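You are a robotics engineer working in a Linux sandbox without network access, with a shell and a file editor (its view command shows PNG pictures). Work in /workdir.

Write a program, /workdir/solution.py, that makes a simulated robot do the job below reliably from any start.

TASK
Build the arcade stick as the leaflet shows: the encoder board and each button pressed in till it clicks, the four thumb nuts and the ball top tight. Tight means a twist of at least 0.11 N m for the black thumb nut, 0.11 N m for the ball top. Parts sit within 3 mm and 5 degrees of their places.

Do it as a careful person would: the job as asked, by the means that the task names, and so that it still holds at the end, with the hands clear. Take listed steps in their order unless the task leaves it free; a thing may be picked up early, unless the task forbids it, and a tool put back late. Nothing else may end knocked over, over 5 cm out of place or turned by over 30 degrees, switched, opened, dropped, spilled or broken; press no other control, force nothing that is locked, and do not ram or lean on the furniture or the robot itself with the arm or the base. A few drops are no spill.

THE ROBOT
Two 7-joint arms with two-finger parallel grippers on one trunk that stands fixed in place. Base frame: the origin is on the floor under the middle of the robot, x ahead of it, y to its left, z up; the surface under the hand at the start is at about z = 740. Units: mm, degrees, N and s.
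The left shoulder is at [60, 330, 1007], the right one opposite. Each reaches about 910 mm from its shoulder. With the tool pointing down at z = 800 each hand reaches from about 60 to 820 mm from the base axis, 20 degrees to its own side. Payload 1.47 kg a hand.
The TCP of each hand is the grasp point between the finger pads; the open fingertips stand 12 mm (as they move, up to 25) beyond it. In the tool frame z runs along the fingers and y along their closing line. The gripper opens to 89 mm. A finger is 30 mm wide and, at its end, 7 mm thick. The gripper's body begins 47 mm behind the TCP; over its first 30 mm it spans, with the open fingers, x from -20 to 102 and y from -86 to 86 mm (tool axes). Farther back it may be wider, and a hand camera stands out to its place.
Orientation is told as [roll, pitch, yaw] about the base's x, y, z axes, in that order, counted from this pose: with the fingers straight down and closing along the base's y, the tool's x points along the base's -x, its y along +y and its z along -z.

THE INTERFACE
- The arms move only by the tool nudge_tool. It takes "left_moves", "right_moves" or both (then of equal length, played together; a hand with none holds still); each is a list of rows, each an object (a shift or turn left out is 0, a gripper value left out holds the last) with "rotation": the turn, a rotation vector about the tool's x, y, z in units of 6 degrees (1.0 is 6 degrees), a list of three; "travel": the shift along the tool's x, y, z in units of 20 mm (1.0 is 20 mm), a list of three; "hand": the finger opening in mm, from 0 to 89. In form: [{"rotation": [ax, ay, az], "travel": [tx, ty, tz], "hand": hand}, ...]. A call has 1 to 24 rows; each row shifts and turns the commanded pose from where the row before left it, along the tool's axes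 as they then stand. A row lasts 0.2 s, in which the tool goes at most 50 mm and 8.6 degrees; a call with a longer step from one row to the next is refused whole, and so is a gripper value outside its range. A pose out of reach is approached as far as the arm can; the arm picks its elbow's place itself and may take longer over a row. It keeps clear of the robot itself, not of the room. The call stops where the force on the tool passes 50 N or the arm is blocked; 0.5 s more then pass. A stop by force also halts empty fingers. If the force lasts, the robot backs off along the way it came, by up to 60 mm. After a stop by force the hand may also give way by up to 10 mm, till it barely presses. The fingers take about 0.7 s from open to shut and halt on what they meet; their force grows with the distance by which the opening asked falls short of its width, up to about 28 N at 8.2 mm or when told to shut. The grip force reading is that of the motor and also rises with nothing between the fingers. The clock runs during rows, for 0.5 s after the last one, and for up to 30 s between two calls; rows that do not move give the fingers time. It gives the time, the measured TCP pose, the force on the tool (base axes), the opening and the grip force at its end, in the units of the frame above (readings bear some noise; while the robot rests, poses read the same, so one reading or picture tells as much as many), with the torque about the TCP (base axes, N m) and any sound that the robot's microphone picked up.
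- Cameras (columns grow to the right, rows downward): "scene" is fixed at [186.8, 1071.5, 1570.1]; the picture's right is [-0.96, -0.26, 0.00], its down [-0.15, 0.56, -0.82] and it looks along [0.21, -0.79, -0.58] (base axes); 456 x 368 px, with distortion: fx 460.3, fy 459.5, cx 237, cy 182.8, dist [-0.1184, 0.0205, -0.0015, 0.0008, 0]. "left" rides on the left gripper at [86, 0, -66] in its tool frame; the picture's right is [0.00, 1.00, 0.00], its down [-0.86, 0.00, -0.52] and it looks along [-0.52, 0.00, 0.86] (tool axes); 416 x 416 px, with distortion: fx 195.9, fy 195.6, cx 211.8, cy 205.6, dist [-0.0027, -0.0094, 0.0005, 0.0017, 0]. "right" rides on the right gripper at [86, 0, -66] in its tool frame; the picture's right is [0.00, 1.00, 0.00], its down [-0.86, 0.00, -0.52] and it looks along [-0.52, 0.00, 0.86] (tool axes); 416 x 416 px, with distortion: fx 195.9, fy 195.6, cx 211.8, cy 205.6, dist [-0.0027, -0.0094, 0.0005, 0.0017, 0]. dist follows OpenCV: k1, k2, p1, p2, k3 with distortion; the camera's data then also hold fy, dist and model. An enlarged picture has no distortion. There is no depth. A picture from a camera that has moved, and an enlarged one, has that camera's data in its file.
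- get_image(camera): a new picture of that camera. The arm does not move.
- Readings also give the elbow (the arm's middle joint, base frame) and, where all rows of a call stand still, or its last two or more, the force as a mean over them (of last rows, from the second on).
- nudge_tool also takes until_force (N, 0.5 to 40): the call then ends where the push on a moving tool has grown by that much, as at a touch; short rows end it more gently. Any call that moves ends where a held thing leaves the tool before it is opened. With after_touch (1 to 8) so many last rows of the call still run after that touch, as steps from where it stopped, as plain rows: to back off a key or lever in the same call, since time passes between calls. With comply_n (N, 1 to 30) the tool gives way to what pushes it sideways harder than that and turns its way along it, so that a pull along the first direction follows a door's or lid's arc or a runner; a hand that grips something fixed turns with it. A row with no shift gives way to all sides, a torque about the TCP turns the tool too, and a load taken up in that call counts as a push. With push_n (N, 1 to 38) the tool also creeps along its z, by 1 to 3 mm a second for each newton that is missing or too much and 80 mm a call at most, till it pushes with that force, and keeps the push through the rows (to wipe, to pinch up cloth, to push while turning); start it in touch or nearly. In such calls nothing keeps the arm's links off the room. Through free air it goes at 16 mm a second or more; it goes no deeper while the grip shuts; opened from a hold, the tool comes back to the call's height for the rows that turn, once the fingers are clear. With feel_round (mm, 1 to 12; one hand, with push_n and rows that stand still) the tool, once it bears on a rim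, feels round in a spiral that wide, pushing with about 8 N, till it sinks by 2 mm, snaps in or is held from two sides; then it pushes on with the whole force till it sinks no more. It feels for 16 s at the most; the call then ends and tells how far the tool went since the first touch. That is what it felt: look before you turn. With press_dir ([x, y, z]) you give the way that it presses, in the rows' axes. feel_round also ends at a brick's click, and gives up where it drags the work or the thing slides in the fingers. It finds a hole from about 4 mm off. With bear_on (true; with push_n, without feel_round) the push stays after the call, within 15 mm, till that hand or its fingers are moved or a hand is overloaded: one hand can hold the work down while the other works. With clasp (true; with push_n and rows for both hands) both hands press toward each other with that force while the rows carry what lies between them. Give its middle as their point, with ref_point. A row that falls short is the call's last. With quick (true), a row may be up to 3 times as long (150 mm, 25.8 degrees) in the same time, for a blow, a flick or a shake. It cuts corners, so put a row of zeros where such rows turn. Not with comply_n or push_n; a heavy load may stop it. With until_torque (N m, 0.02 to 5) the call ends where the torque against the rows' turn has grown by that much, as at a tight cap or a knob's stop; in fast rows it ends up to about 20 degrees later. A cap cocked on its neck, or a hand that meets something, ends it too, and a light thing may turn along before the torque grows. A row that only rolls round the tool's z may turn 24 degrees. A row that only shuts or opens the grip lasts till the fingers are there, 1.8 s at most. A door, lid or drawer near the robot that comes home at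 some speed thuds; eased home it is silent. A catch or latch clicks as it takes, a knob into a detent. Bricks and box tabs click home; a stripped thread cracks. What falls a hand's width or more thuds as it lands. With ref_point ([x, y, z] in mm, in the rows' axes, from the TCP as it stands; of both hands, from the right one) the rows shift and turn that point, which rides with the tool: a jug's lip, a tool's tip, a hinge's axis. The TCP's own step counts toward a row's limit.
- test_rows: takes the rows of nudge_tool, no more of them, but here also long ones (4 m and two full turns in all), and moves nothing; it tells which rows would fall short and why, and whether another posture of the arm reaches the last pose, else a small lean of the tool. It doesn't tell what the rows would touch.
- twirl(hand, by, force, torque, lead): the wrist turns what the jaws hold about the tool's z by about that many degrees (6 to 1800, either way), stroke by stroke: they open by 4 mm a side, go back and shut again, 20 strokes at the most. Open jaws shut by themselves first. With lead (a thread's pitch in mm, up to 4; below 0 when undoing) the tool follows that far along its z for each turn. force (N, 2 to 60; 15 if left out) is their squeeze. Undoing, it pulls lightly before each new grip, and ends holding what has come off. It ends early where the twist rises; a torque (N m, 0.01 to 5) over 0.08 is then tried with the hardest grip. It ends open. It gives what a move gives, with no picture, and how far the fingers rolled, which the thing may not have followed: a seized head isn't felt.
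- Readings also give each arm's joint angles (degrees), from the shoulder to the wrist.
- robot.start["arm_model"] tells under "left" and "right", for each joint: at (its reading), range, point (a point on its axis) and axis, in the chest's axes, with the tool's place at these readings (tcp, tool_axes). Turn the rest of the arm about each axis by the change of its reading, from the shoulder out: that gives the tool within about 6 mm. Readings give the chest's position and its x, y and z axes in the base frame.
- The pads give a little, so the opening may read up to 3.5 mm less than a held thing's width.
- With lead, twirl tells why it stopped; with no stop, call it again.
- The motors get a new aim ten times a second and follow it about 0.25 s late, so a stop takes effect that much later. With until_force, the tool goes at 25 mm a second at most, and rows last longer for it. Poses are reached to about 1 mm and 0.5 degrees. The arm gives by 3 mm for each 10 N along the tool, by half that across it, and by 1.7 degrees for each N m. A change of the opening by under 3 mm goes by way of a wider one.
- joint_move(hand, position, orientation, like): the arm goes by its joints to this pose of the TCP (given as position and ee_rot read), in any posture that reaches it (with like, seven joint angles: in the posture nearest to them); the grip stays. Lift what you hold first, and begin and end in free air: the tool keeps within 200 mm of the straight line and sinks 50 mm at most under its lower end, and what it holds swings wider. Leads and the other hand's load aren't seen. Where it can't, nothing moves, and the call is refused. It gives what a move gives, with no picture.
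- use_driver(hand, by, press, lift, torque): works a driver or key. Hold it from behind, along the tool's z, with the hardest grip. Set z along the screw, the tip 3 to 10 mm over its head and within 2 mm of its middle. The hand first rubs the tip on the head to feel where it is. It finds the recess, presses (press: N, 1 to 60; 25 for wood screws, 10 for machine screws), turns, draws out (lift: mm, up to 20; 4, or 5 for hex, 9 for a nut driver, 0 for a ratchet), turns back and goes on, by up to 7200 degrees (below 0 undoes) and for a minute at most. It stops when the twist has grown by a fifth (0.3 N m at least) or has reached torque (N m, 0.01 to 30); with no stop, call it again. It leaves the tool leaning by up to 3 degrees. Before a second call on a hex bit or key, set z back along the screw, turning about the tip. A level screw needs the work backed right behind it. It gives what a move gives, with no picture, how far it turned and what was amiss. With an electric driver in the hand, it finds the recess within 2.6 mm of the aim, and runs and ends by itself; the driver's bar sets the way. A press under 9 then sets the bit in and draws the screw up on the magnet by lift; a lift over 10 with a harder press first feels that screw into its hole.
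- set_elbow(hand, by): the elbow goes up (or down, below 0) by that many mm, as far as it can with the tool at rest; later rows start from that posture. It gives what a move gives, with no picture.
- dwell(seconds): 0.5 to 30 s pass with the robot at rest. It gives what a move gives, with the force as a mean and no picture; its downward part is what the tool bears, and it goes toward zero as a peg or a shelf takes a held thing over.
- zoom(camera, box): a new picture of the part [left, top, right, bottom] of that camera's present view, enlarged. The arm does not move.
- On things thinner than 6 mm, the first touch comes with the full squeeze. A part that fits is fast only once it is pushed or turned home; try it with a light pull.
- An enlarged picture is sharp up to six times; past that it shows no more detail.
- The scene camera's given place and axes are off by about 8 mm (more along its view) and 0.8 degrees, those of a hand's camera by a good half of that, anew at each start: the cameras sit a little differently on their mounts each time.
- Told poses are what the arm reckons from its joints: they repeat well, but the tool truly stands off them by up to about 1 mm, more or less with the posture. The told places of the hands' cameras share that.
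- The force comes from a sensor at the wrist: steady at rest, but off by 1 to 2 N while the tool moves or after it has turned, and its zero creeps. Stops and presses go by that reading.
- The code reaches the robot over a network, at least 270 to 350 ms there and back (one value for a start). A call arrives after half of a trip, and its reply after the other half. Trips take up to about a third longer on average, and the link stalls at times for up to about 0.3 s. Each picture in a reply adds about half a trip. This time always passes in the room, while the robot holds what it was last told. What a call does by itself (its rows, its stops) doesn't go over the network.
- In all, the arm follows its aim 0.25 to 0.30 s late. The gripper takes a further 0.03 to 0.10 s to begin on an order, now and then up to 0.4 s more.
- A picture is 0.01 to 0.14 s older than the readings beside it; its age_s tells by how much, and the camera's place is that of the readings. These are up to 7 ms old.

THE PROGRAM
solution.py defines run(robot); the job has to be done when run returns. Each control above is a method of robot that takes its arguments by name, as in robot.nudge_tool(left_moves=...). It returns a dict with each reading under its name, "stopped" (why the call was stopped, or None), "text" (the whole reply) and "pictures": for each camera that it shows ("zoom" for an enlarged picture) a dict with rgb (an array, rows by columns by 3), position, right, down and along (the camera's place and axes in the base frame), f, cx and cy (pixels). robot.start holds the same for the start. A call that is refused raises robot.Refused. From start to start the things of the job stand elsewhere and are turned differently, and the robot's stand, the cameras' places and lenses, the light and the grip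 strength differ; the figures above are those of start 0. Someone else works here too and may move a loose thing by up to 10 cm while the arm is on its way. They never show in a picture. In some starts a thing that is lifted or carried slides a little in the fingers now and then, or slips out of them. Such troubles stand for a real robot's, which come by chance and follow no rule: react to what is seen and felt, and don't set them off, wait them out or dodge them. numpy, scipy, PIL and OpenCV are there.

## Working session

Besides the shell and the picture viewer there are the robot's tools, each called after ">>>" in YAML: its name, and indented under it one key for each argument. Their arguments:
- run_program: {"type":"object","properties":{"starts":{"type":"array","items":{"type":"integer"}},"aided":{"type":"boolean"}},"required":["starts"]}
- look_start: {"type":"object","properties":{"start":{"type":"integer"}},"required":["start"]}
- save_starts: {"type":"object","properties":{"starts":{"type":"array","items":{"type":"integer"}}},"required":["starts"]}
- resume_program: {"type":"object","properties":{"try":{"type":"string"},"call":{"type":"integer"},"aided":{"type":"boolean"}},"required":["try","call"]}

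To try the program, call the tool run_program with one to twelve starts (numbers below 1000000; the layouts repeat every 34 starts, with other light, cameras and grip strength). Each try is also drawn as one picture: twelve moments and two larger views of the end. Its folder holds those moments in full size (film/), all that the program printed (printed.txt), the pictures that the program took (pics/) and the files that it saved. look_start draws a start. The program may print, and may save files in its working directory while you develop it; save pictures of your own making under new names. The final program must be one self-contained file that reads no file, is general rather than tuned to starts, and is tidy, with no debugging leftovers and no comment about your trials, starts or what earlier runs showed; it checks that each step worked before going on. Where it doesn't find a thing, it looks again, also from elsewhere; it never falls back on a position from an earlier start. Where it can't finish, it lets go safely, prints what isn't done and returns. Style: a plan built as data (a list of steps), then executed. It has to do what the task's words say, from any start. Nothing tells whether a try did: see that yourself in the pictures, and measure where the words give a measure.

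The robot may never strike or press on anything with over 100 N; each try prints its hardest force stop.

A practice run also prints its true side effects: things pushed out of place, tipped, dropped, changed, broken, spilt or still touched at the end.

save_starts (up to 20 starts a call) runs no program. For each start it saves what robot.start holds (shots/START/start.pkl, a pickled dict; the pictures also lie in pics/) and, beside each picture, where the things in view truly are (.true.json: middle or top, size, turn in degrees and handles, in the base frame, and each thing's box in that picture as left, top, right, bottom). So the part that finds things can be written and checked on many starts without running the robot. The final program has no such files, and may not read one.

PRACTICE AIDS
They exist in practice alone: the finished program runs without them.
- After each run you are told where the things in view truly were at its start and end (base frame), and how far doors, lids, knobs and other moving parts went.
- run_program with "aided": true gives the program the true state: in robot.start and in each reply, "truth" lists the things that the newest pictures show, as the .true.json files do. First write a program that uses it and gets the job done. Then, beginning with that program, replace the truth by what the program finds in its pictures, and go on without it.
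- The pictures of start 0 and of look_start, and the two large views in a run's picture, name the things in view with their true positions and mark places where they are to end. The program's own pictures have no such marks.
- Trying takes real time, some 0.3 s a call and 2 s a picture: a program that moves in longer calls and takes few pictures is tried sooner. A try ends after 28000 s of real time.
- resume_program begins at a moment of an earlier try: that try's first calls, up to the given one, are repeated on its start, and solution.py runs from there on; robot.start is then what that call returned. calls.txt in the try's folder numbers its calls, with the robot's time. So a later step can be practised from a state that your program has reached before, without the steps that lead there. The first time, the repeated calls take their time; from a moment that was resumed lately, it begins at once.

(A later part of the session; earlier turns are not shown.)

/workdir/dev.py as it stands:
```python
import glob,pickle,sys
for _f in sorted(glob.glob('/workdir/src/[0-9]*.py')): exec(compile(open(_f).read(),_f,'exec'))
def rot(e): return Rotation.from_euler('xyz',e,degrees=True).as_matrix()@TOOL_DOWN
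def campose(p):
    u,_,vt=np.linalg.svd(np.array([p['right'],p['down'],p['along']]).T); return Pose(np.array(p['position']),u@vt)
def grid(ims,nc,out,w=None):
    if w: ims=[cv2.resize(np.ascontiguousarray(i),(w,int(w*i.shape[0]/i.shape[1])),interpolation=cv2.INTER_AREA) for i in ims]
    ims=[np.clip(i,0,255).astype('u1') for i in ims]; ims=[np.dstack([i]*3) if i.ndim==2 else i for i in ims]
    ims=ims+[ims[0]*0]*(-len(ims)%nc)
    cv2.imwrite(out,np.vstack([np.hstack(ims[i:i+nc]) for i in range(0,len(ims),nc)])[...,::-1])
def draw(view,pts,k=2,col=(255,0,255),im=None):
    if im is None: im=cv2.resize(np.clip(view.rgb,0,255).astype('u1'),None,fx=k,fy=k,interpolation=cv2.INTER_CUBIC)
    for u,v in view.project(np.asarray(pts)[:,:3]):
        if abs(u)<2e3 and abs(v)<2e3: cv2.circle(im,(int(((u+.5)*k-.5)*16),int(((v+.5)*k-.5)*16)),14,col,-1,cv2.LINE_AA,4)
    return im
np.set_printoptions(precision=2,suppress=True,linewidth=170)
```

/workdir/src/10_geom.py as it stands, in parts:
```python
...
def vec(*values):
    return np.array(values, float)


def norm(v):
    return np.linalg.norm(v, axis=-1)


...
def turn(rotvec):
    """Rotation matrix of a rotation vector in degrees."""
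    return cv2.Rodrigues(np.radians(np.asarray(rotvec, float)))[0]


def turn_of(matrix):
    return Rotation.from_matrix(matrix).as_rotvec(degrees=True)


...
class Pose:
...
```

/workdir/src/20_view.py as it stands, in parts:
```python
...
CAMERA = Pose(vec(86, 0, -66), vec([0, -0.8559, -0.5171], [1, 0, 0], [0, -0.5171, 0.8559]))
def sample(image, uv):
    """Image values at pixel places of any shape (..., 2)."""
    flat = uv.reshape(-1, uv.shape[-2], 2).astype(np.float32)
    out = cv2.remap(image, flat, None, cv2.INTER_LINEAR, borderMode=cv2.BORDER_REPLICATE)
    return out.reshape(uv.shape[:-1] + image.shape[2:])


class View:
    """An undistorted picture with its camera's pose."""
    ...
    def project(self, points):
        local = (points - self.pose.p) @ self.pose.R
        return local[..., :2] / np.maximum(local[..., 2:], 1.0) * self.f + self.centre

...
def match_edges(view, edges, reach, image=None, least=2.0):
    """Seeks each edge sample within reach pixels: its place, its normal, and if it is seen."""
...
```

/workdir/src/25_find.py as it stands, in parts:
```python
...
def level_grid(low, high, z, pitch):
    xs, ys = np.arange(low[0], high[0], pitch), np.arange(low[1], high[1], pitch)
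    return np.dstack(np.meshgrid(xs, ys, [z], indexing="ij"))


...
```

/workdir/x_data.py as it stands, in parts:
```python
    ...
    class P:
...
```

View /workdir/my/v.png

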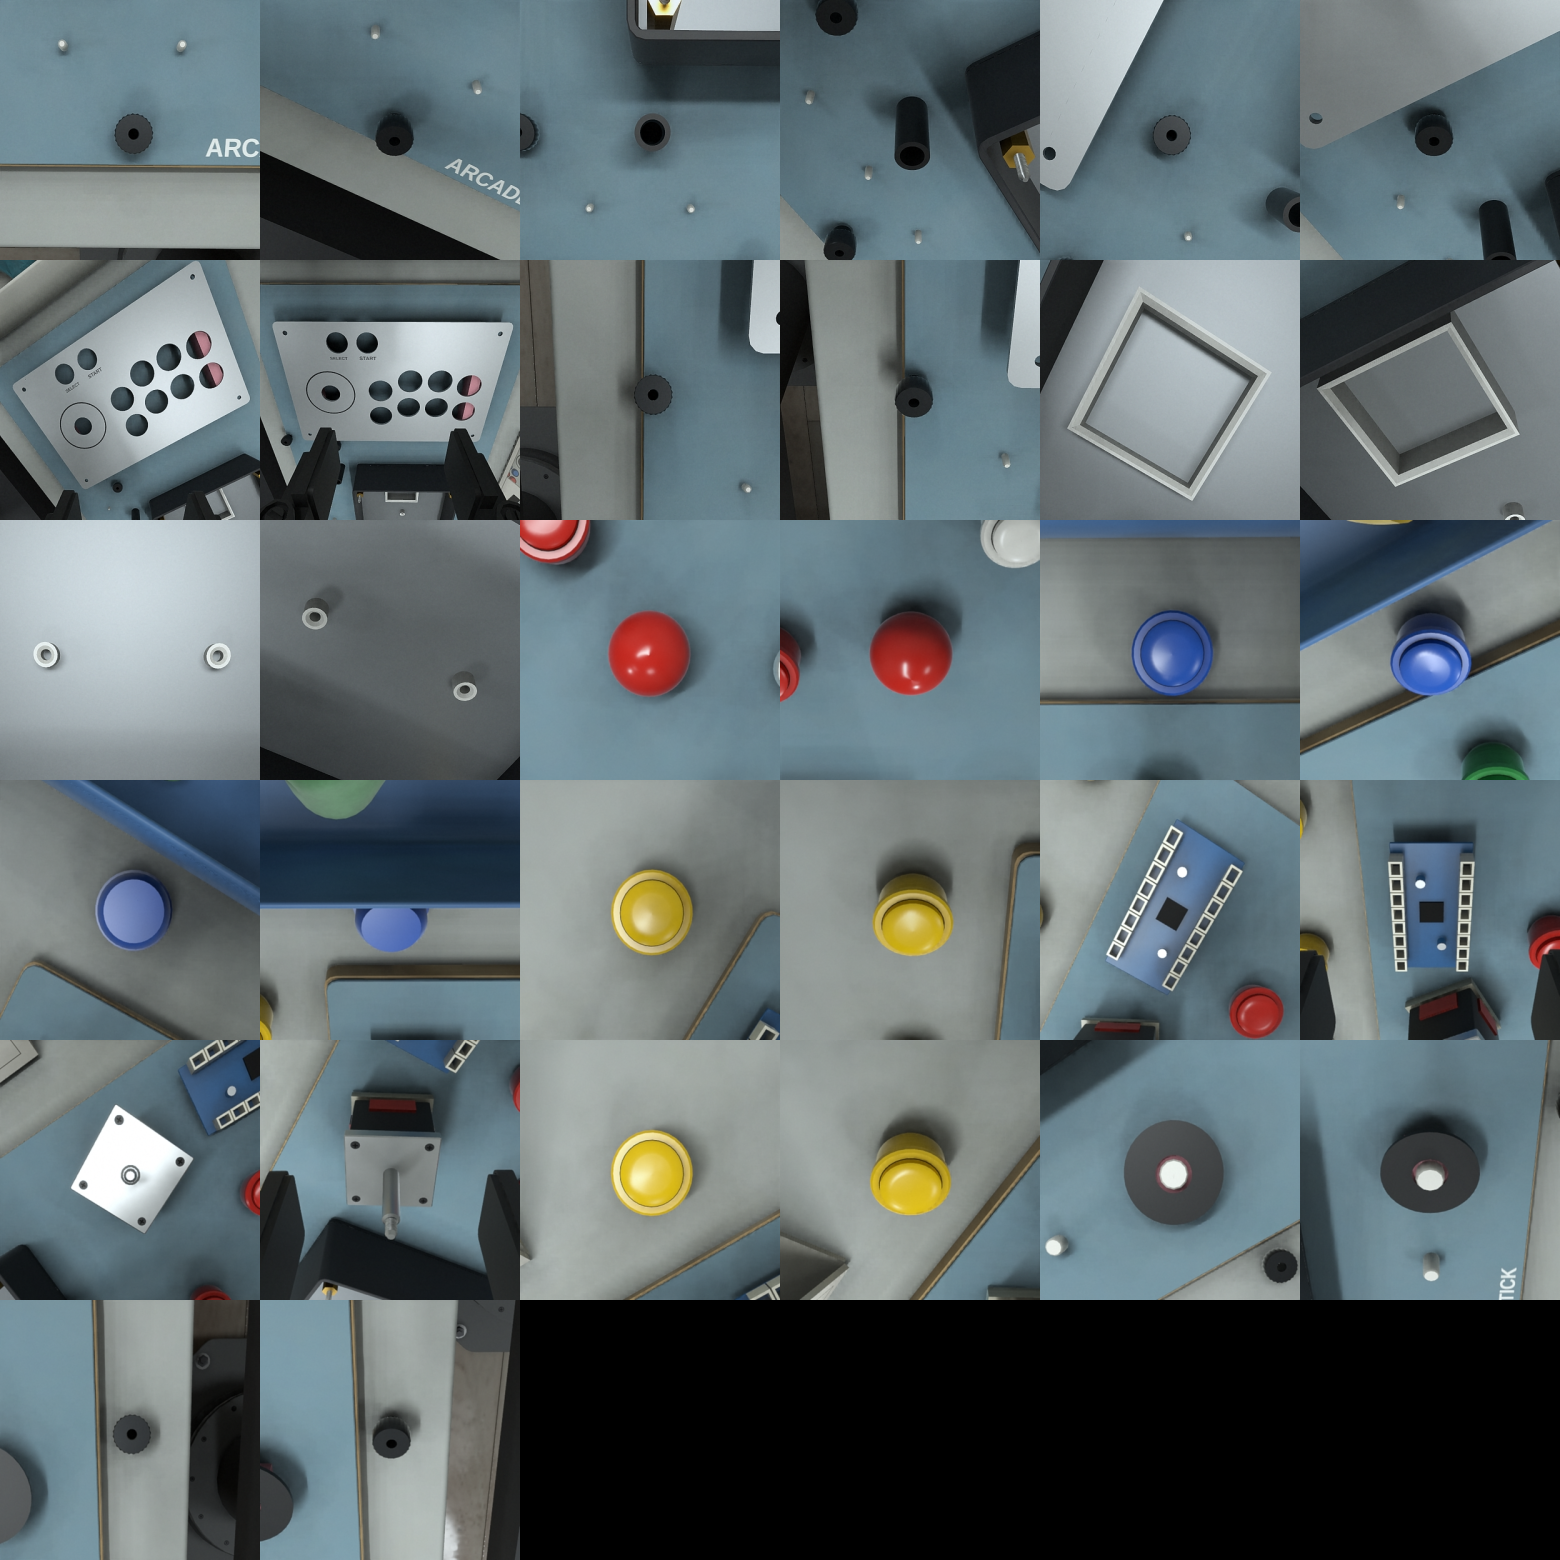

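>>> run_program:
  starts: [10,15,21,24,26,18]
  aided: true

```text
start 10: the program ran to its end; ended at 176 s after 119 calls; force stops 0; side effects: none; picture: runs/009_start10/film.png
truly, at the start (base frame, mm): lever unit middle [583.0, -150.0, 797.0], turned -90.0 degrees; button panel middle [458.0, 345.0, 774.0], turned 0.0 degrees; shaft sleeve middle [385.0, -197.0, 767.0], turned -34.0 degrees; dust washer middle [336.0, -55.0, 764.0], turned -90.0 degrees; encoder board middle [626.0, -226.0, 754.0], turned -20.0 degrees; black thumb nut middle [316.0, 76.0, 758.0], turned -112.0 degrees; black thumb nut middle [376.0, 11.0, 758.0], turned -78.0 degrees; black thumb nut middle [372.0, 85.0, 758.0], turned -10.0 degrees; black thumb nut middle [323.0, 112.0, 758.0], turned -173.0 degrees; large button middle [260.0, -225.0, 755.0], turned 109.0 degrees; large button middle [332.0, -229.0, 764.0], turned 70.0 degrees; large button middle [455.0, -269.0, 764.0], turned 69.0 degrees; large button middle [425.0, -155.0, 764.0], turned -2.0 degrees; large button middle [448.0, -212.0, 764.0], turned 0.0 degrees; large button middle [387.0, -377.0, 753.0], turned 134.0 degrees; large button middle [322.0, -387.0, 755.0], turned 171.0 degrees
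truly, at the end (base frame, mm): lever unit middle [583.0, -150.0, 797.0], turned -90.0 degrees; button panel middle [458.0, 345.0, 774.0], turned 0.0 degrees; shaft sleeve middle [385.0, -197.0, 767.0], turned -34.0 degrees; dust washer middle [336.0, -55.0, 764.0], turned -90.0 degrees; encoder board middle [626.0, -226.0, 754.0], turned -20.0 degrees; black thumb nut middle [316.0, 76.0, 758.0], turned -112.0 degrees; black thumb nut middle [376.0, 11.0, 758.0], turned -78.0 degrees; black thumb nut middle [372.0, 85.0, 758.0], turned -10.0 degrees; black thumb nut middle [323.0, 112.0, 758.0], turned -173.0 degrees; large button middle [260.0, -225.0, 755.0], turned 109.0 degrees; large button middle [332.0, -229.0, 764.0], turned 70.0 degrees; large button middle [455.0, -269.0, 764.0], turned 69.0 degrees; large button middle [425.0, -155.0, 764.0], turned -2.0 degrees; large button middle [448.0, -212.0, 764.0], turned 0.0 degrees; large button middle [387.0, -377.0, 753.0], turned 134.0 degrees; large button middle [322.0, -387.0, 755.0], turned 171.0 degrees

start 15: the program ran to its end; ended at 168 s after 115 calls; force stops 0; side effects: none; picture: runs/009_start15/film.png
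truly, at the start (base frame, mm): lever unit middle [534.0, -75.0, 797.0], turned -76.0 degrees; button panel middle [408.0, 395.0, 774.0], turned 0.0 degrees; shaft sleeve middle [366.0, 270.0, 767.0], turned 35.0 degrees; dust washer middle [286.0, -5.0, 764.0], turned -90.0 degrees; encoder board middle [606.0, -230.0, 748.0], turned 83.0 degrees; black thumb nut middle [516.0, 269.0, 758.0], turned 121.0 degrees; black thumb nut middle [563.0, 251.0, 758.0], turned -6.0 degrees; black thumb nut middle [226.0, 45.0, 747.0], turned 20.0 degrees; black thumb nut middle [552.0, 138.0, 758.0], turned -118.0 degrees; large button middle [250.0, 115.0, 764.0], turned -168.0 degrees; large button middle [528.0, -175.0, 764.0], turned -151.0 degrees; large button middle [458.0, -111.0, 764.0], turned 22.0 degrees; large button middle [472.0, -323.0, 755.0], turned 169.0 degrees; large button middle [403.0, -199.0, 764.0], turned 167.0 degrees; large button middle [372.0, -343.0, 753.0], turned 50.0 degrees; large button middle [270.0, -216.0, 764.0], turned 47.0 degrees
truly, at the end (base frame, mm): lever unit middle [534.0, -75.0, 797.0], turned -76.0 degrees; button panel middle [408.0, 395.0, 774.0], turned 0.0 degrees; shaft sleeve middle [366.0, 270.0, 767.0], turned 35.0 degrees; dust washer middle [286.0, -5.0, 764.0], turned -90.0 degrees; encoder board middle [606.0, -230.0, 748.0], turned 83.0 degrees; black thumb nut middle [516.0, 269.0, 758.0], turned 121.0 degrees; black thumb nut middle [563.0, 251.0, 758.0], turned -6.0 degrees; black thumb nut middle [226.0, 45.0, 747.0], turned 20.0 degrees; black thumb nut middle [552.0, 138.0, 758.0], turned -118.0 degrees; large button middle [250.0, 115.0, 764.0], turned -168.0 degrees; large button middle [528.0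, -175.0, 764.0], turned -151.0 degrees; large button middle [458.0, -111.0, 764.0], turned 22.0 degrees; large button middle [472.0, -323.0, 755.0], turned 169.0 degrees; large button middle [403.0, -199.0, 764.0], turned 167.0 degrees; large button middle [372.0, -343.0, 753.0], turned 50.0 degrees; large button middle [270.0, -216.0, 764.0], turned 47.0 degrees

start 21: the program ran to its end; ended at 171 s after 119 calls; force stops 0; side effects: none; picture: runs/009_start21/film.png
truly, at the start (base frame, mm): lever unit middle [524.0, -122.0, 797.0], turned 10.0 degrees; button panel middle [408.0, 395.0, 774.0], turned 0.0 degrees; shaft sleeve middle [369.0, -50.0, 767.0], turned -28.0 degrees; dust washer middle [286.0, -5.0, 764.0], turned -90.0 degrees; encoder board middle [342.0, -220.0, 759.0], turned -24.0 degrees; black thumb nut middle [222.0, 304.0, 748.0], turned -86.0 degrees; black thumb nut middle [253.0, 242.0, 758.0], turned -49.0 degrees; black thumb nut middle [343.0, -135.0, 758.0], turned 38.0 degrees; black thumb nut middle [223.0, 57.0, 747.0], turned -54.0 degrees; large button middle [452.0, -67.0, 764.0], turned -86.0 degrees; large button middle [391.0, -95.0, 764.0], turned -101.0 degrees; large button middle [621.0, -268.0, 753.0], turned 104.0 degrees; large button middle [383.0, -328.0, 753.0], turned -15.0 degrees; large button middle [251.0, -243.0, 764.0], turned -17.0 degrees; large button middle [560.0, -27.0, 764.0], turned -10.0 degrees; large button middle [614.0, -181.0, 753.0], turned -126.0 degrees
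truly, at the end (base frame, mm): lever unit middle [524.0, -122.0, 797.0], turned 10.0 degrees; button panel middle [408.0, 395.0, 774.0], turned 0.0 degrees; shaft sleeve middle [369.0, -50.0, 767.0], turned -28.0 degrees; dust washer middle [286.0, -5.0, 764.0], turned -90.0 degrees; encoder board middle [342.0, -220.0, 759.0], turned -24.0 degrees; black thumb nut middle [222.0, 304.0, 748.0], turned -86.0 degrees; black thumb nut middle [253.0, 242.0, 758.0], turned -49.0 degrees; black thumb nut middle [343.0, -135.0, 758.0], turned 38.0 degrees; black thumb nut middle [223.0, 57.0, 747.0], turned -54.0 degrees; large button middle [452.0, -67.0, 764.0], turned -86.0 degrees; large button middle [391.0, -95.0, 764.0], turned -101.0 degrees; large button middle [621.0, -268.0, 753.0], turned 104.0 degrees; large button middle [383.0, -328.0, 753.0], turned -15.0 degrees; large button middle [251.0, -243.0, 764.0], turned -17.0 degrees; large button middle [560.0, -27.0, 764.0], turned -10.0 degrees; large button middle [614.0, -181.0, 753.0], turned -126.0 degrees

start 24: the program ran to its end; ended at 175 s after 115 calls; force stops 0; side effects: none; picture: runs/009_start24/film.png
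truly, at the start (base frame, mm): lever unit middle [305.0, -267.0, 797.0], turned -37.0 degrees; button panel middle [458.0, 345.0, 774.0], turned 0.0 degrees; shaft sleeve middle [346.0, 190.0, 767.0], turned 159.0 degrees; dust washer middle [336.0, -55.0, 764.0], turned -90.0 degrees; encoder board middle [600.0, -353.0, 755.0], turned -22.0 degrees; black thumb nut middle [271.0, 203.0, 747.0], turned -65.0 degrees; black thumb nut middle [289.0, 113.0, 758.0], turned 149.0 degrees; black thumb nut middle [336.0, -115.0, 758.0], turned 164.0 degrees; black thumb nut middle [290.0, 235.0, 758.0], turned -6.0 degrees; large button middle [303.0, -401.0, 753.0], turned -178.0 degrees; large button middle [525.0, -196.0, 764.0], turned -179.0 degrees; large button middle [614.0, -241.0, 764.0], turned 72.0 degrees; large button middle [376.0, -387.0, 755.0], turned -168.0 degrees; large button middle [445.0, -335.0, 764.0], turned -174.0 degrees; large button middle [561.0, -123.0, 764.0], turned 128.0 degrees; large button middle [468.0, -144.0, 764.0], turned -10.0 degrees
truly, at the end (base frame, mm): lever unit middle [305.0, -267.0, 797.0], turned -37.0 degrees; button panel middle [458.0, 345.0, 774.0], turned 0.0 degrees; shaft sleeve middle [346.0, 190.0, 767.0], turned 159.0 degrees; dust washer middle [336.0, -55.0, 764.0], turned -90.0 degrees; encoder board middle [600.0, -353.0, 755.0], turned -22.0 degrees; black thumb nut middle [271.0, 203.0, 747.0], turned -65.0 degrees; black thumb nut middle [289.0, 113.0, 758.0], turned 149.0 degrees; black thumb nut middle [336.0, -115.0, 758.0], turned 164.0 degrees; black thumb nut middle [290.0, 235.0, 758.0], turned -6.0 degrees; large button middle [303.0, -401.0, 753.0], turned -178.0 degrees; large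 button middle [525.0, -196.0, 764.0], turned -179.0 degrees; large button middle [614.0, -241.0, 764.0], turned 72.0 degrees; large button middle [376.0, -387.0, 755.0], turned -168.0 degrees; large button middle [445.0, -335.0, 764.0], turned -174.0 degrees; large button middle [561.0, -123.0, 764.0], turned 128.0 degrees; large button middle [468.0, -144.0, 764.0], turned -10.0 degrees

start 26: the program ran to its end; ended at 170 s after 115 calls; force stops 0; side effects: none; picture: runs/009_start26/film.png
truly, at the start (base frame, mm): lever unit middle [551.0, -161.0, 797.0], turned 24.0 degrees; button panel middle [408.0, 395.0, 774.0], turned 0.0 degrees; shaft sleeve middle [252.0, 109.0, 767.0], turned 28.0 degrees; dust washer middle [286.0, -5.0, 764.0], turned -90.0 degrees; encoder board middle [449.0, -299.0, 754.0], turned -62.0 degrees; black thumb nut middle [251.0, 68.0, 758.0], turned -133.0 degrees; black thumb nut middle [203.0, 314.0, 748.0], turned -66.0 degrees; black thumb nut middle [546.0, 132.0, 758.0], turned -66.0 degrees; black thumb nut middle [483.0, 267.0, 758.0], turned -91.0 degrees; large button middle [421.0, -85.0, 764.0], turned -114.0 degrees; large button middle [516.0, -330.0, 753.0], turned 179.0 degrees; large button middle [440.0, -156.0, 764.0], turned -93.0 degrees; large button middle [624.0, -163.0, 753.0], turned 98.0 degrees; large button middle [311.0, -121.0, 764.0], turned 30.0 degrees; large button middle [272.0, -62.0, 764.0], turned -163.0 degrees; large button middle [361.0, -298.0, 764.0], turned 117.0 degrees
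truly, at the end (base frame, mm): lever unit middle [551.0, -161.0, 797.0], turned 24.0 degrees; button panel middle [408.0, 395.0, 774.0], turned 0.0 degrees; shaft sleeve middle [252.0, 109.0, 767.0], turned 28.0 degrees; dust washer middle [286.0, -5.0, 764.0], turned -90.0 degrees; encoder board middle [449.0, -299.0, 754.0], turned -62.0 degrees; black thumb nut middle [251.0, 68.0, 758.0], turned -133.0 degrees; black thumb nut middle [203.0, 314.0, 748.0], turned -66.0 degrees; black thumb nut middle [546.0, 132.0, 758.0], turned -66.0 degrees; black thumb nut middle [483.0, 267.0, 758.0], turned -91.0 degrees; large button middle [421.0, -85.0, 764.0], turned -114.0 degrees; large button middle [516.0, -330.0, 753.0], turned 179.0 degrees; large button middle [440.0, -156.0, 764.0], turned -93.0 degrees; large button middle [624.0, -163.0, 753.0], turned 98.0 degrees; large button middle [311.0, -121.0, 764.0], turned 30.0 degrees; large button middle [272.0, -62.0, 764.0], turned -163.0 degrees; large button middle [361.0, -298.0, 764.0], turned 117.0 degrees

start 18: the program ran to its end; ended at 158 s after 107 calls; force stops 0; side effects: none; picture: runs/009_start18/film.png
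truly, at the start (base frame, mm): lever unit middle [612.0, -176.0, 786.0], turned 5.0 degrees; button panel middle [408.0, 395.0, 774.0], turned 0.0 degrees; shaft sleeve middle [507.0, -119.0, 767.0], turned -6.0 degrees; dust washer middle [286.0, -5.0, 764.0], turned -90.0 degrees; encoder board middle [536.0, -225.0, 765.0], turned -90.0 degrees; black thumb nut middle [262.0, 124.0, 758.0], turned 38.0 degrees; black thumb nut middle [272.0, 87.0, 758.0], turned -146.0 degrees; black thumb nut middle [206.0, -83.0, 747.0], turned 115.0 degrees; black thumb nut middle [564.0, 146.0, 758.0], turned -106.0 degrees; large button middle [340.0, -302.0, 764.0], turned -33.0 degrees; large button middle [531.0, -70.0, 764.0], turned -113.0 degrees; large button middle [458.0, -80.0, 764.0], turned -90.0 degrees; large button middle [379.0, -227.0, 764.0], turned -59.0 degrees; large button middle [253.0, -172.0, 764.0], turned -89.0 degrees; large button middle [335.0, -84.0, 764.0], turned 98.0 degrees; large button middle [259.0, -247.0, 764.0], turned 36.0 degrees
truly, at the end (base frame, mm): lever unit middle [612.0, -176.0, 786.0], turned 5.0 degrees; button panel middle [408.0, 395.0, 774.0], turned 0.0 degrees; shaft sleeve middle [507.0, -119.0, 767.0], turned -6.0 degrees; dust washer middle [286.0, -5.0, 764.0], turned -90.0 degrees; encoder board middle [536.0, -225.0, 765.0], turned -90.0 degrees; black thumb nut middle [262.0, 124.0, 758.0], turned 38.0 degrees; black thumb nut middle [272.0, 87.0, 758.0], turned -146.0 degrees; black thumb nut middle [206.0, -83.0, 747.0], turned 115.0 degrees; black thumb nut middle [564.0, 146.0, 758.0], turned -106.0 degrees; large button middle [340.0, -302.0, 764.0], turned -33.0 degrees; large button middle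 [531.0, -70.0, 764.0], turned -113.0 degrees; large button middle [458.0, -80.0, 764.0], turned -90.0 degrees; large button middle [379.0, -227.0, 764.0], turned -59.0 degrees; large button middle [253.0, -172.0, 764.0], turned -89.0 degrees; large button middle [335.0, -84.0, 764.0], turned 98.0 degrees; large button middle [259.0, -247.0, 764.0], turned 36.0 degrees
```

```bash
cd /workdir; grep -h "mount\|vantage\|STOP" runs/009_*/log.txt; cat > /tmp/v2.py <<'E'
from dev import *
ims=[];names=[]
for f in sorted(glob.glob('runs/00[89]_*/data.pkl')):
    d=pickle.load(open(f,'rb'))
    for k in d:
        if isinstance(d[k],dict) and 'at' in d[k]:
            t=[t for t in d['truth'] if norm(d[k]['at']-t['centre'])<1]
            tilt=t[0]['tilt'] if t else None
            if eval(sys.argv[1]):
                im=np.array(d[k]['rgb']); c=int(sys.argv[4]); im=np.ascontiguousarray(im[c:416-c,c:416-c]); cv2.putText(im,f"{f.split('start')[1].split('/')[0]} {k.split('_',1)[1]} {tilt}",(3,16),0,0.5,(255,0,255),1); ims.append(im)
print(len(ims))
grid(ims,int(sys.argv[2]),'my/v.png',int(sys.argv[3]))
E
python3 /tmp/v2.py "'red' in k or (tilt and 'board' not in k)" 8 190 90
```

```text
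left mount [-1.42 -0.3  -1.32 -0.31 -0.12  0.15 -0.03] case [482.63  55.27 804.03] -0.26 0.99 touch 805.83 [0.8 0.6 0. ] [-0.6 -0.1  0.7]
right mount [ 1.55  7.59 -4.94 -0.15 -0.06 -0.06  1.28] case [482.62  55.26 804.67] 0.03 0.99 touch 805.73 [0.9 0.9 0.6] [0.  0.1 0.1]
left mount [-0.32  1.12 -6.93 -0.07 -0.15  0.4   0.04] case [432.71 105.09 804.06] 0.1 0.97 touch 805.93 [ 0.6 -0.4  0.9] [ 0.  -0.1  0.8]
right mount [-6.84 -1.12  9.54  0.18 -0.05  0.19  0.04] case [432.12 105.04 804.58] 0.19 0.97 touch 805.83 [-3.5  0.4  2. ] [ 0.5 -0.3  1.1]
left mount [ 2.26  2.15  0.97  0.07 -0.05 -0.11  0.22] case [433.35 103.53 805.7 ] 0.24 0.99 touch 806.23 [-0.5  4.4  1.8] [-0.2  0.   0.5]
right mount [10.72  1.47 -8.66 -0.03 -0.17  0.72  0.59] case [434.59 103.85 805.05] -0.09 0.98 touch 806.33 [-4.   0.3 -3.8] [0.1 0.1 0.7]
left mount [ 7.4  -0.57 -6.45  0.19  0.03  0.47  0.03] case [432.73 104.98 804.7 ] -0.17 0.99 touch 805.83 [-1.3  0.4 -2.4] [0.1 0.  0.3]
right mount [ 5.26  3.35 -5.08  0.11  0.1  -0.35  1.17] case [432.49 104.96 805.17] -0.01 0.97 touch 805.93 [0. 0. 1.] [0.1 0.2 0.1]
left mount [ 7.87  1.95 -7.88 -0.17  0.05 -0.37  0.04] case [482.88  54.97 804.48] 0.04 1.0 touch 805.93 [3.2 3.9 3.5] [-0.3  0.   0.5]
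right mount [ 0.9   0.97 -0.98 -0.07 -0.5   0.34  0.43] case [482.7   53.74 805.23] -0.33 0.99 touch 805.83 [ 0.1 -0.9 -0.3] [-0.4 -0.1  0.2]
left mount [-6.05 -4.8   9.62  0.53  0.05 -0.11 -0.02] case [433.08 105.25 805.41] -0.13 1.0 touch 806.23 [ 7.5 -4.3  1.2] [0.  0.4 0.2]
right mount [ 2.86 -3.08 -0.02 -0.22 -0.03 -0.3   0.12] case [432.41 104.75 804.96] -0.07 0.98 touch 806.33 [-1.5 -2.  -0.1] [ 0.1  0.2 -0.3]
40
```

View /workdir/my/v.png

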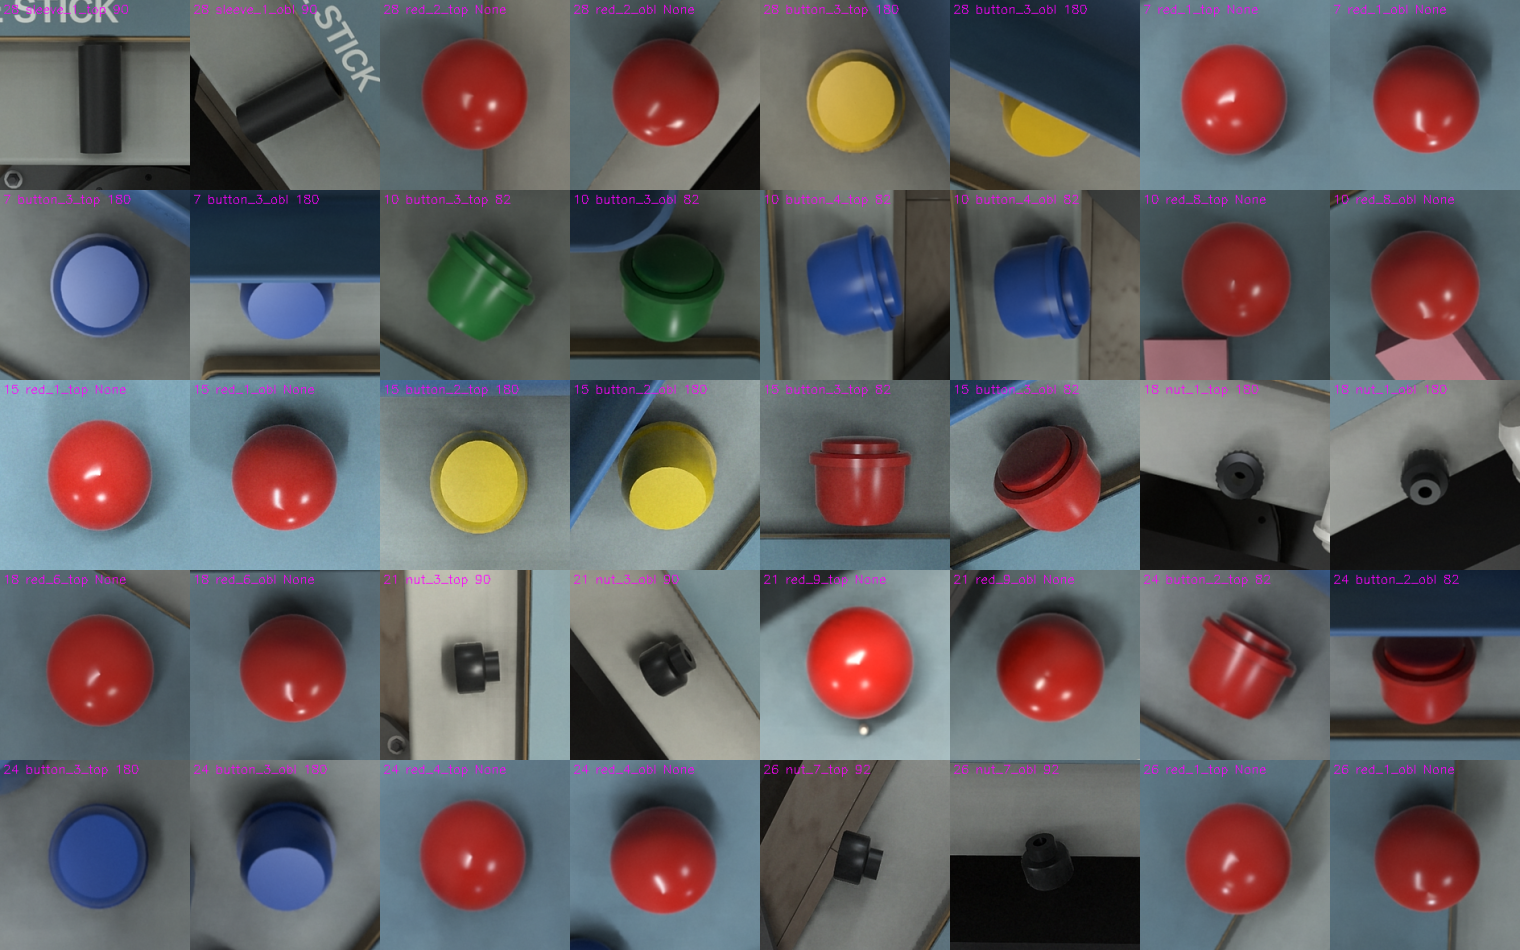

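```bash
cd /workdir
cat > ds.py <<'E'
from dev import *
import os
def load(f):
    d=pickle.load(open(f,'rb')); V={}
    for arm in ('left','right'):
        ks=[k for k in d if isinstance(d[k],dict) and d[k].get('arm')==arm]
        tools={k:campose(d[k])@CAMERA.inv for k in ks}
        diff=np.array([np.r_[tools[k].p-d[k]['tcp'][0],turn_of(tools[k].R@d[k]['tcp'][1].T)] for k in ks])
        b=diff.mean(0); d[arm+'_bias']=(b,diff.std(0))
        m,cp,cR,q=d[arm]; dz=805.5-(cp[2]-b[2])
        for k in ks:
            V[k]=View(d[k],tools[k]+(-b[:3]+Z*dz),d[k]['opening'],m); V[k].at=d[k].get('at')
            t=[t for t in d['truth'] if V[k].at is not None and norm(V[k].at-t['centre'])<1]; V[k].truth=t[0] if t else None
        d[arm+'_case']=Pose(cp-b[:3]+Z*dz,cR); d[arm+'_dz']=dz
    return d,V
FILES=sorted(glob.glob('/workdir/runs/00[89]_*/data.pkl'))
def measure(views,model,x,reaches=(6,3,2),least=3,prior=0.01,img=None):
    x=np.array(x,float); x0=x.copy()
    for r in reaches:
        ms=[match_edges(v,model(x,v),r,None if img is None else img(v),least) for v in views]
        def res(x): return np.concatenate([((v.project(model(x,v)[:,:3])-f)*n).sum(1)[s] for v,(f,n,s) in zip(views,ms)]+[(x-x0)*prior])
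        x=least_squares(res,x,loss='cauchy',f_scale=r/4).x
    return x,np.median(abs(res(x)))
E
cat > /tmp/g1.py <<'E'
from ds import *
for f in FILES:
    d,V=load(f)
    for a in ('left','right'): print(f[-18:-9],a,d[a+'_case'].p,round(d[a+'_case'].yaw,2),d[a+'_bias'],round(d[a+'_dz'],2))
d,V=load(FILES[1])
ks=['left_seat_6_top','left_seat_6_obl','right_board_5_top','right_unit_6_obl','left_sleeve_2_obl','right_washer_8_obl']
grid([d[k]['rgb'] for k in ks],3,'my/v.png',540)
E
python3 /tmp/g1.py; ls runs/003* runs/002* runs/001* my
```

```text
8_start28 left [432.87 105.15 805.5 ] 0.19 (array([-0.34,  0.41, -0.09,  0.08, -0.02, -0.05]), array([0.38, 0.35, 0.29, 0.08, 0.1 , 0.1 ])) 0.35
8_start28 right [432.9  105.82 805.5 ] 0.04 (array([-1.1 ,  0.42,  0.56,  0.03, -0.04, -0.  ]), array([0.33, 0.35, 0.24, 0.1 , 0.15, 0.06])) 0.96
08_start7 left [432.95  54.88 805.5 ] 0.08 (array([ 0.14, -0.24,  0.11,  0.  ,  0.04, -0.03]), array([0.32, 0.25, 0.29, 0.06, 0.08, 0.09])) 0.91
08_start7 right [432.86  55.17 805.5 ] -0.12 (array([ 0.07, -1.23,  0.51, -0.03,  0.06,  0.02]), array([0.34, 0.37, 0.23, 0.08, 0.06, 0.09])) 0.98
9_start10 left [482.6   54.94 805.5 ] -0.26 (array([ 0.03,  0.33,  0.11,  0.06,  0.01, -0.03]), array([0.37, 0.25, 0.3 , 0.08, 0.07, 0.07])) 1.58
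9_start10 right [483.32  54.89 805.5 ] 0.03 (array([-0.7 ,  0.36,  0.51,  0.02,  0.02, -0.03]), array([0.4 , 0.33, 0.25, 0.11, 0.09, 0.08])) 1.34
9_start15 left [432.85 104.81 805.5 ] 0.1 (array([-0.14,  0.28, -0.02,  0.  ,  0.01,  0.1 ]), array([0.37, 0.4 , 0.21, 0.06, 0.1 , 0.07])) 1.42
9_start15 right [433.33 105.08 805.5 ] 0.19 (array([-1.2 , -0.04,  0.24, -0.02, -0.04,  0.11]), array([0.36, 0.4 , 0.31, 0.07, 0.14, 0.09])) 1.16
9_start18 left [432.89 103.73 805.5 ] 0.24 (array([ 0.46, -0.21,  0.02, -0.02, -0.02,  0.03]), array([0.39, 0.43, 0.33, 0.08, 0.11, 0.07])) -0.18
9_start18 right [433.58 104.74 805.5 ] -0.09 (array([ 1.01, -0.89, -0.53, -0.02, -0.05,  0.03]), array([0.28, 0.29, 0.24, 0.07, 0.12, 0.07])) -0.09
9_start21 left [432.8  104.67 805.5 ] -0.17 (array([-0.07,  0.31,  0.1 , -0.  ,  0.06, -0.06]), array([0.33, 0.31, 0.21, 0.1 , 0.08, 0.06])) 0.89
9_start21 right [433.24 104.7  805.5 ] -0.01 (array([-0.76,  0.26,  0.32, -0.04,  0.04, -0.05]), array([0.33, 0.44, 0.4 , 0.08, 0.11, 0.11])) 0.65
9_start24 left [483.09  55.06 805.5 ] 0.04 (array([-0.21, -0.09, -0.05, -0.01,  0.  , -0.05]), array([0.42, 0.28, 0.32, 0.08, 0.08, 0.09])) 0.97
9_start24 right [483.65  54.19 805.5 ] -0.33 (array([-0.95, -0.45,  0.39, -0.08,  0.  , -0.  ]), array([0.4 , 0.41, 0.28, 0.11, 0.06, 0.12])) 0.66
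9_start26 left [432.86 105.29 805.5 ] -0.13 (array([ 0.22, -0.04,  0.  ,  0.1 ,  0.01, -0.09]), array([0.38, 0.35, 0.23, 0.06, 0.09, 0.07])) 0.09
9_start26 right [432.2  106.13 805.5 ] -0.07 (array([ 0.21, -1.39,  0.48,  0.07, -0.01, -0.07]), array([0.38, 0.32, 0.37, 0.05, 0.07, 0.06])) 1.01
my:
l.png
m.png
orth0.png
orth1.png
ov_a.png
ov_b.png
ov_c.png
v.png

runs/003_start0:
calls.txt
film
film.png
pics
printed.txt
solution.pyls: cannot access 'runs/002*': No such file or directory
ls: cannot access 'runs/001*': No such file or directory
```

View /workdir/my/v.png

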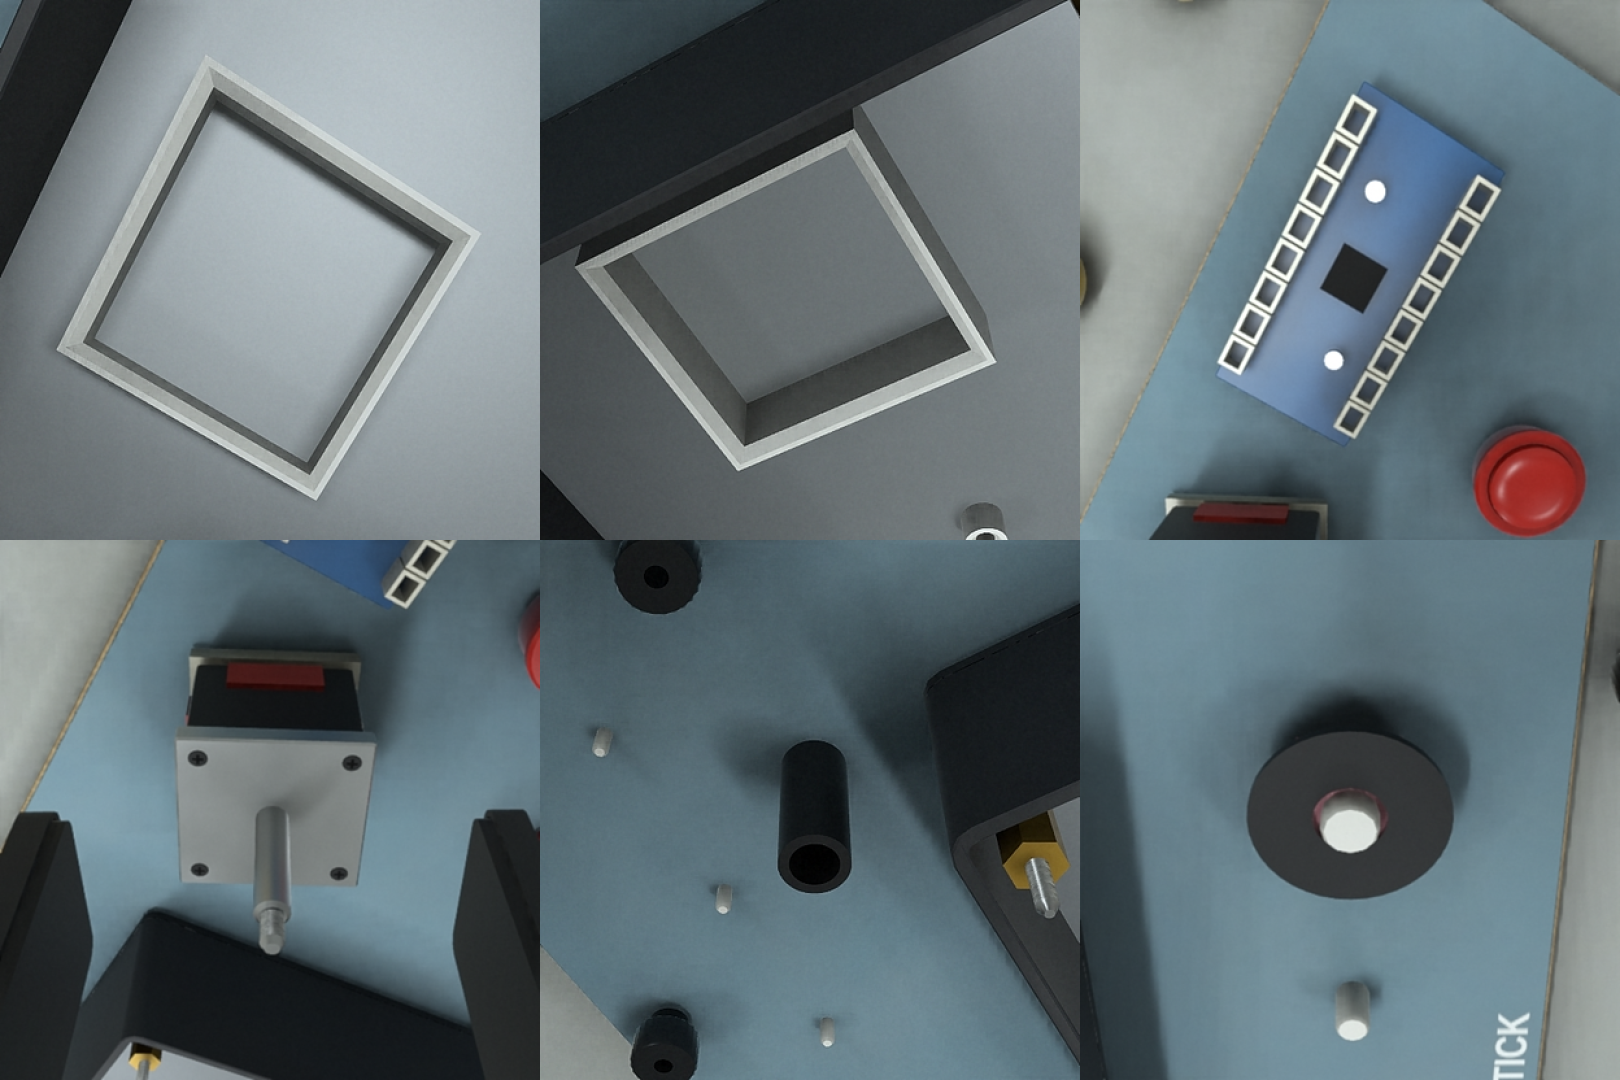

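```bash
cd /workdir && cat > /tmp/g2.py <<'E'
from ds import *
ims=[]
for f in FILES:
    d,V=load(f)
    for k,v in V.items():
        if 'board' in k:
            t=v.truth; P=Pose(vec(*t['centre']),turn(Z*t['yaw']))
            g=level_grid((-55,-38),(55,38),0,0.3).transpose(1,0,2)[::-1]
            im=sample(np.float32(d[k]['rgb']),v.project(P(g))).copy()
            cv2.putText(im,f"{f[-11:-9]} {t['tilt']} {t['centre'][2]} {t['size']}",(3,16),0,0.45,(255,0,255),1); ims.append(im)
grid(ims,4,'my/v.png')
E
python3 /tmp/g2.py; ls runs/003_start0/pics | head -30
```

```text
000_left.json
000_left.png
000_right.json
000_right.png
000_scene.json
000_scene.png
002_left.json
002_left.png
003_zoom.json
003_zoom.png
004_zoom.json
004_zoom.png
005_zoom.json
005_zoom.png
006_zoom.json
006_zoom.png
007_zoom.json
007_zoom.png
008_zoom.json
008_zoom.png
009_zoom.json
009_zoom.png
011_zoom.json
011_zoom.png
012_zoom.json
012_zoom.png
```

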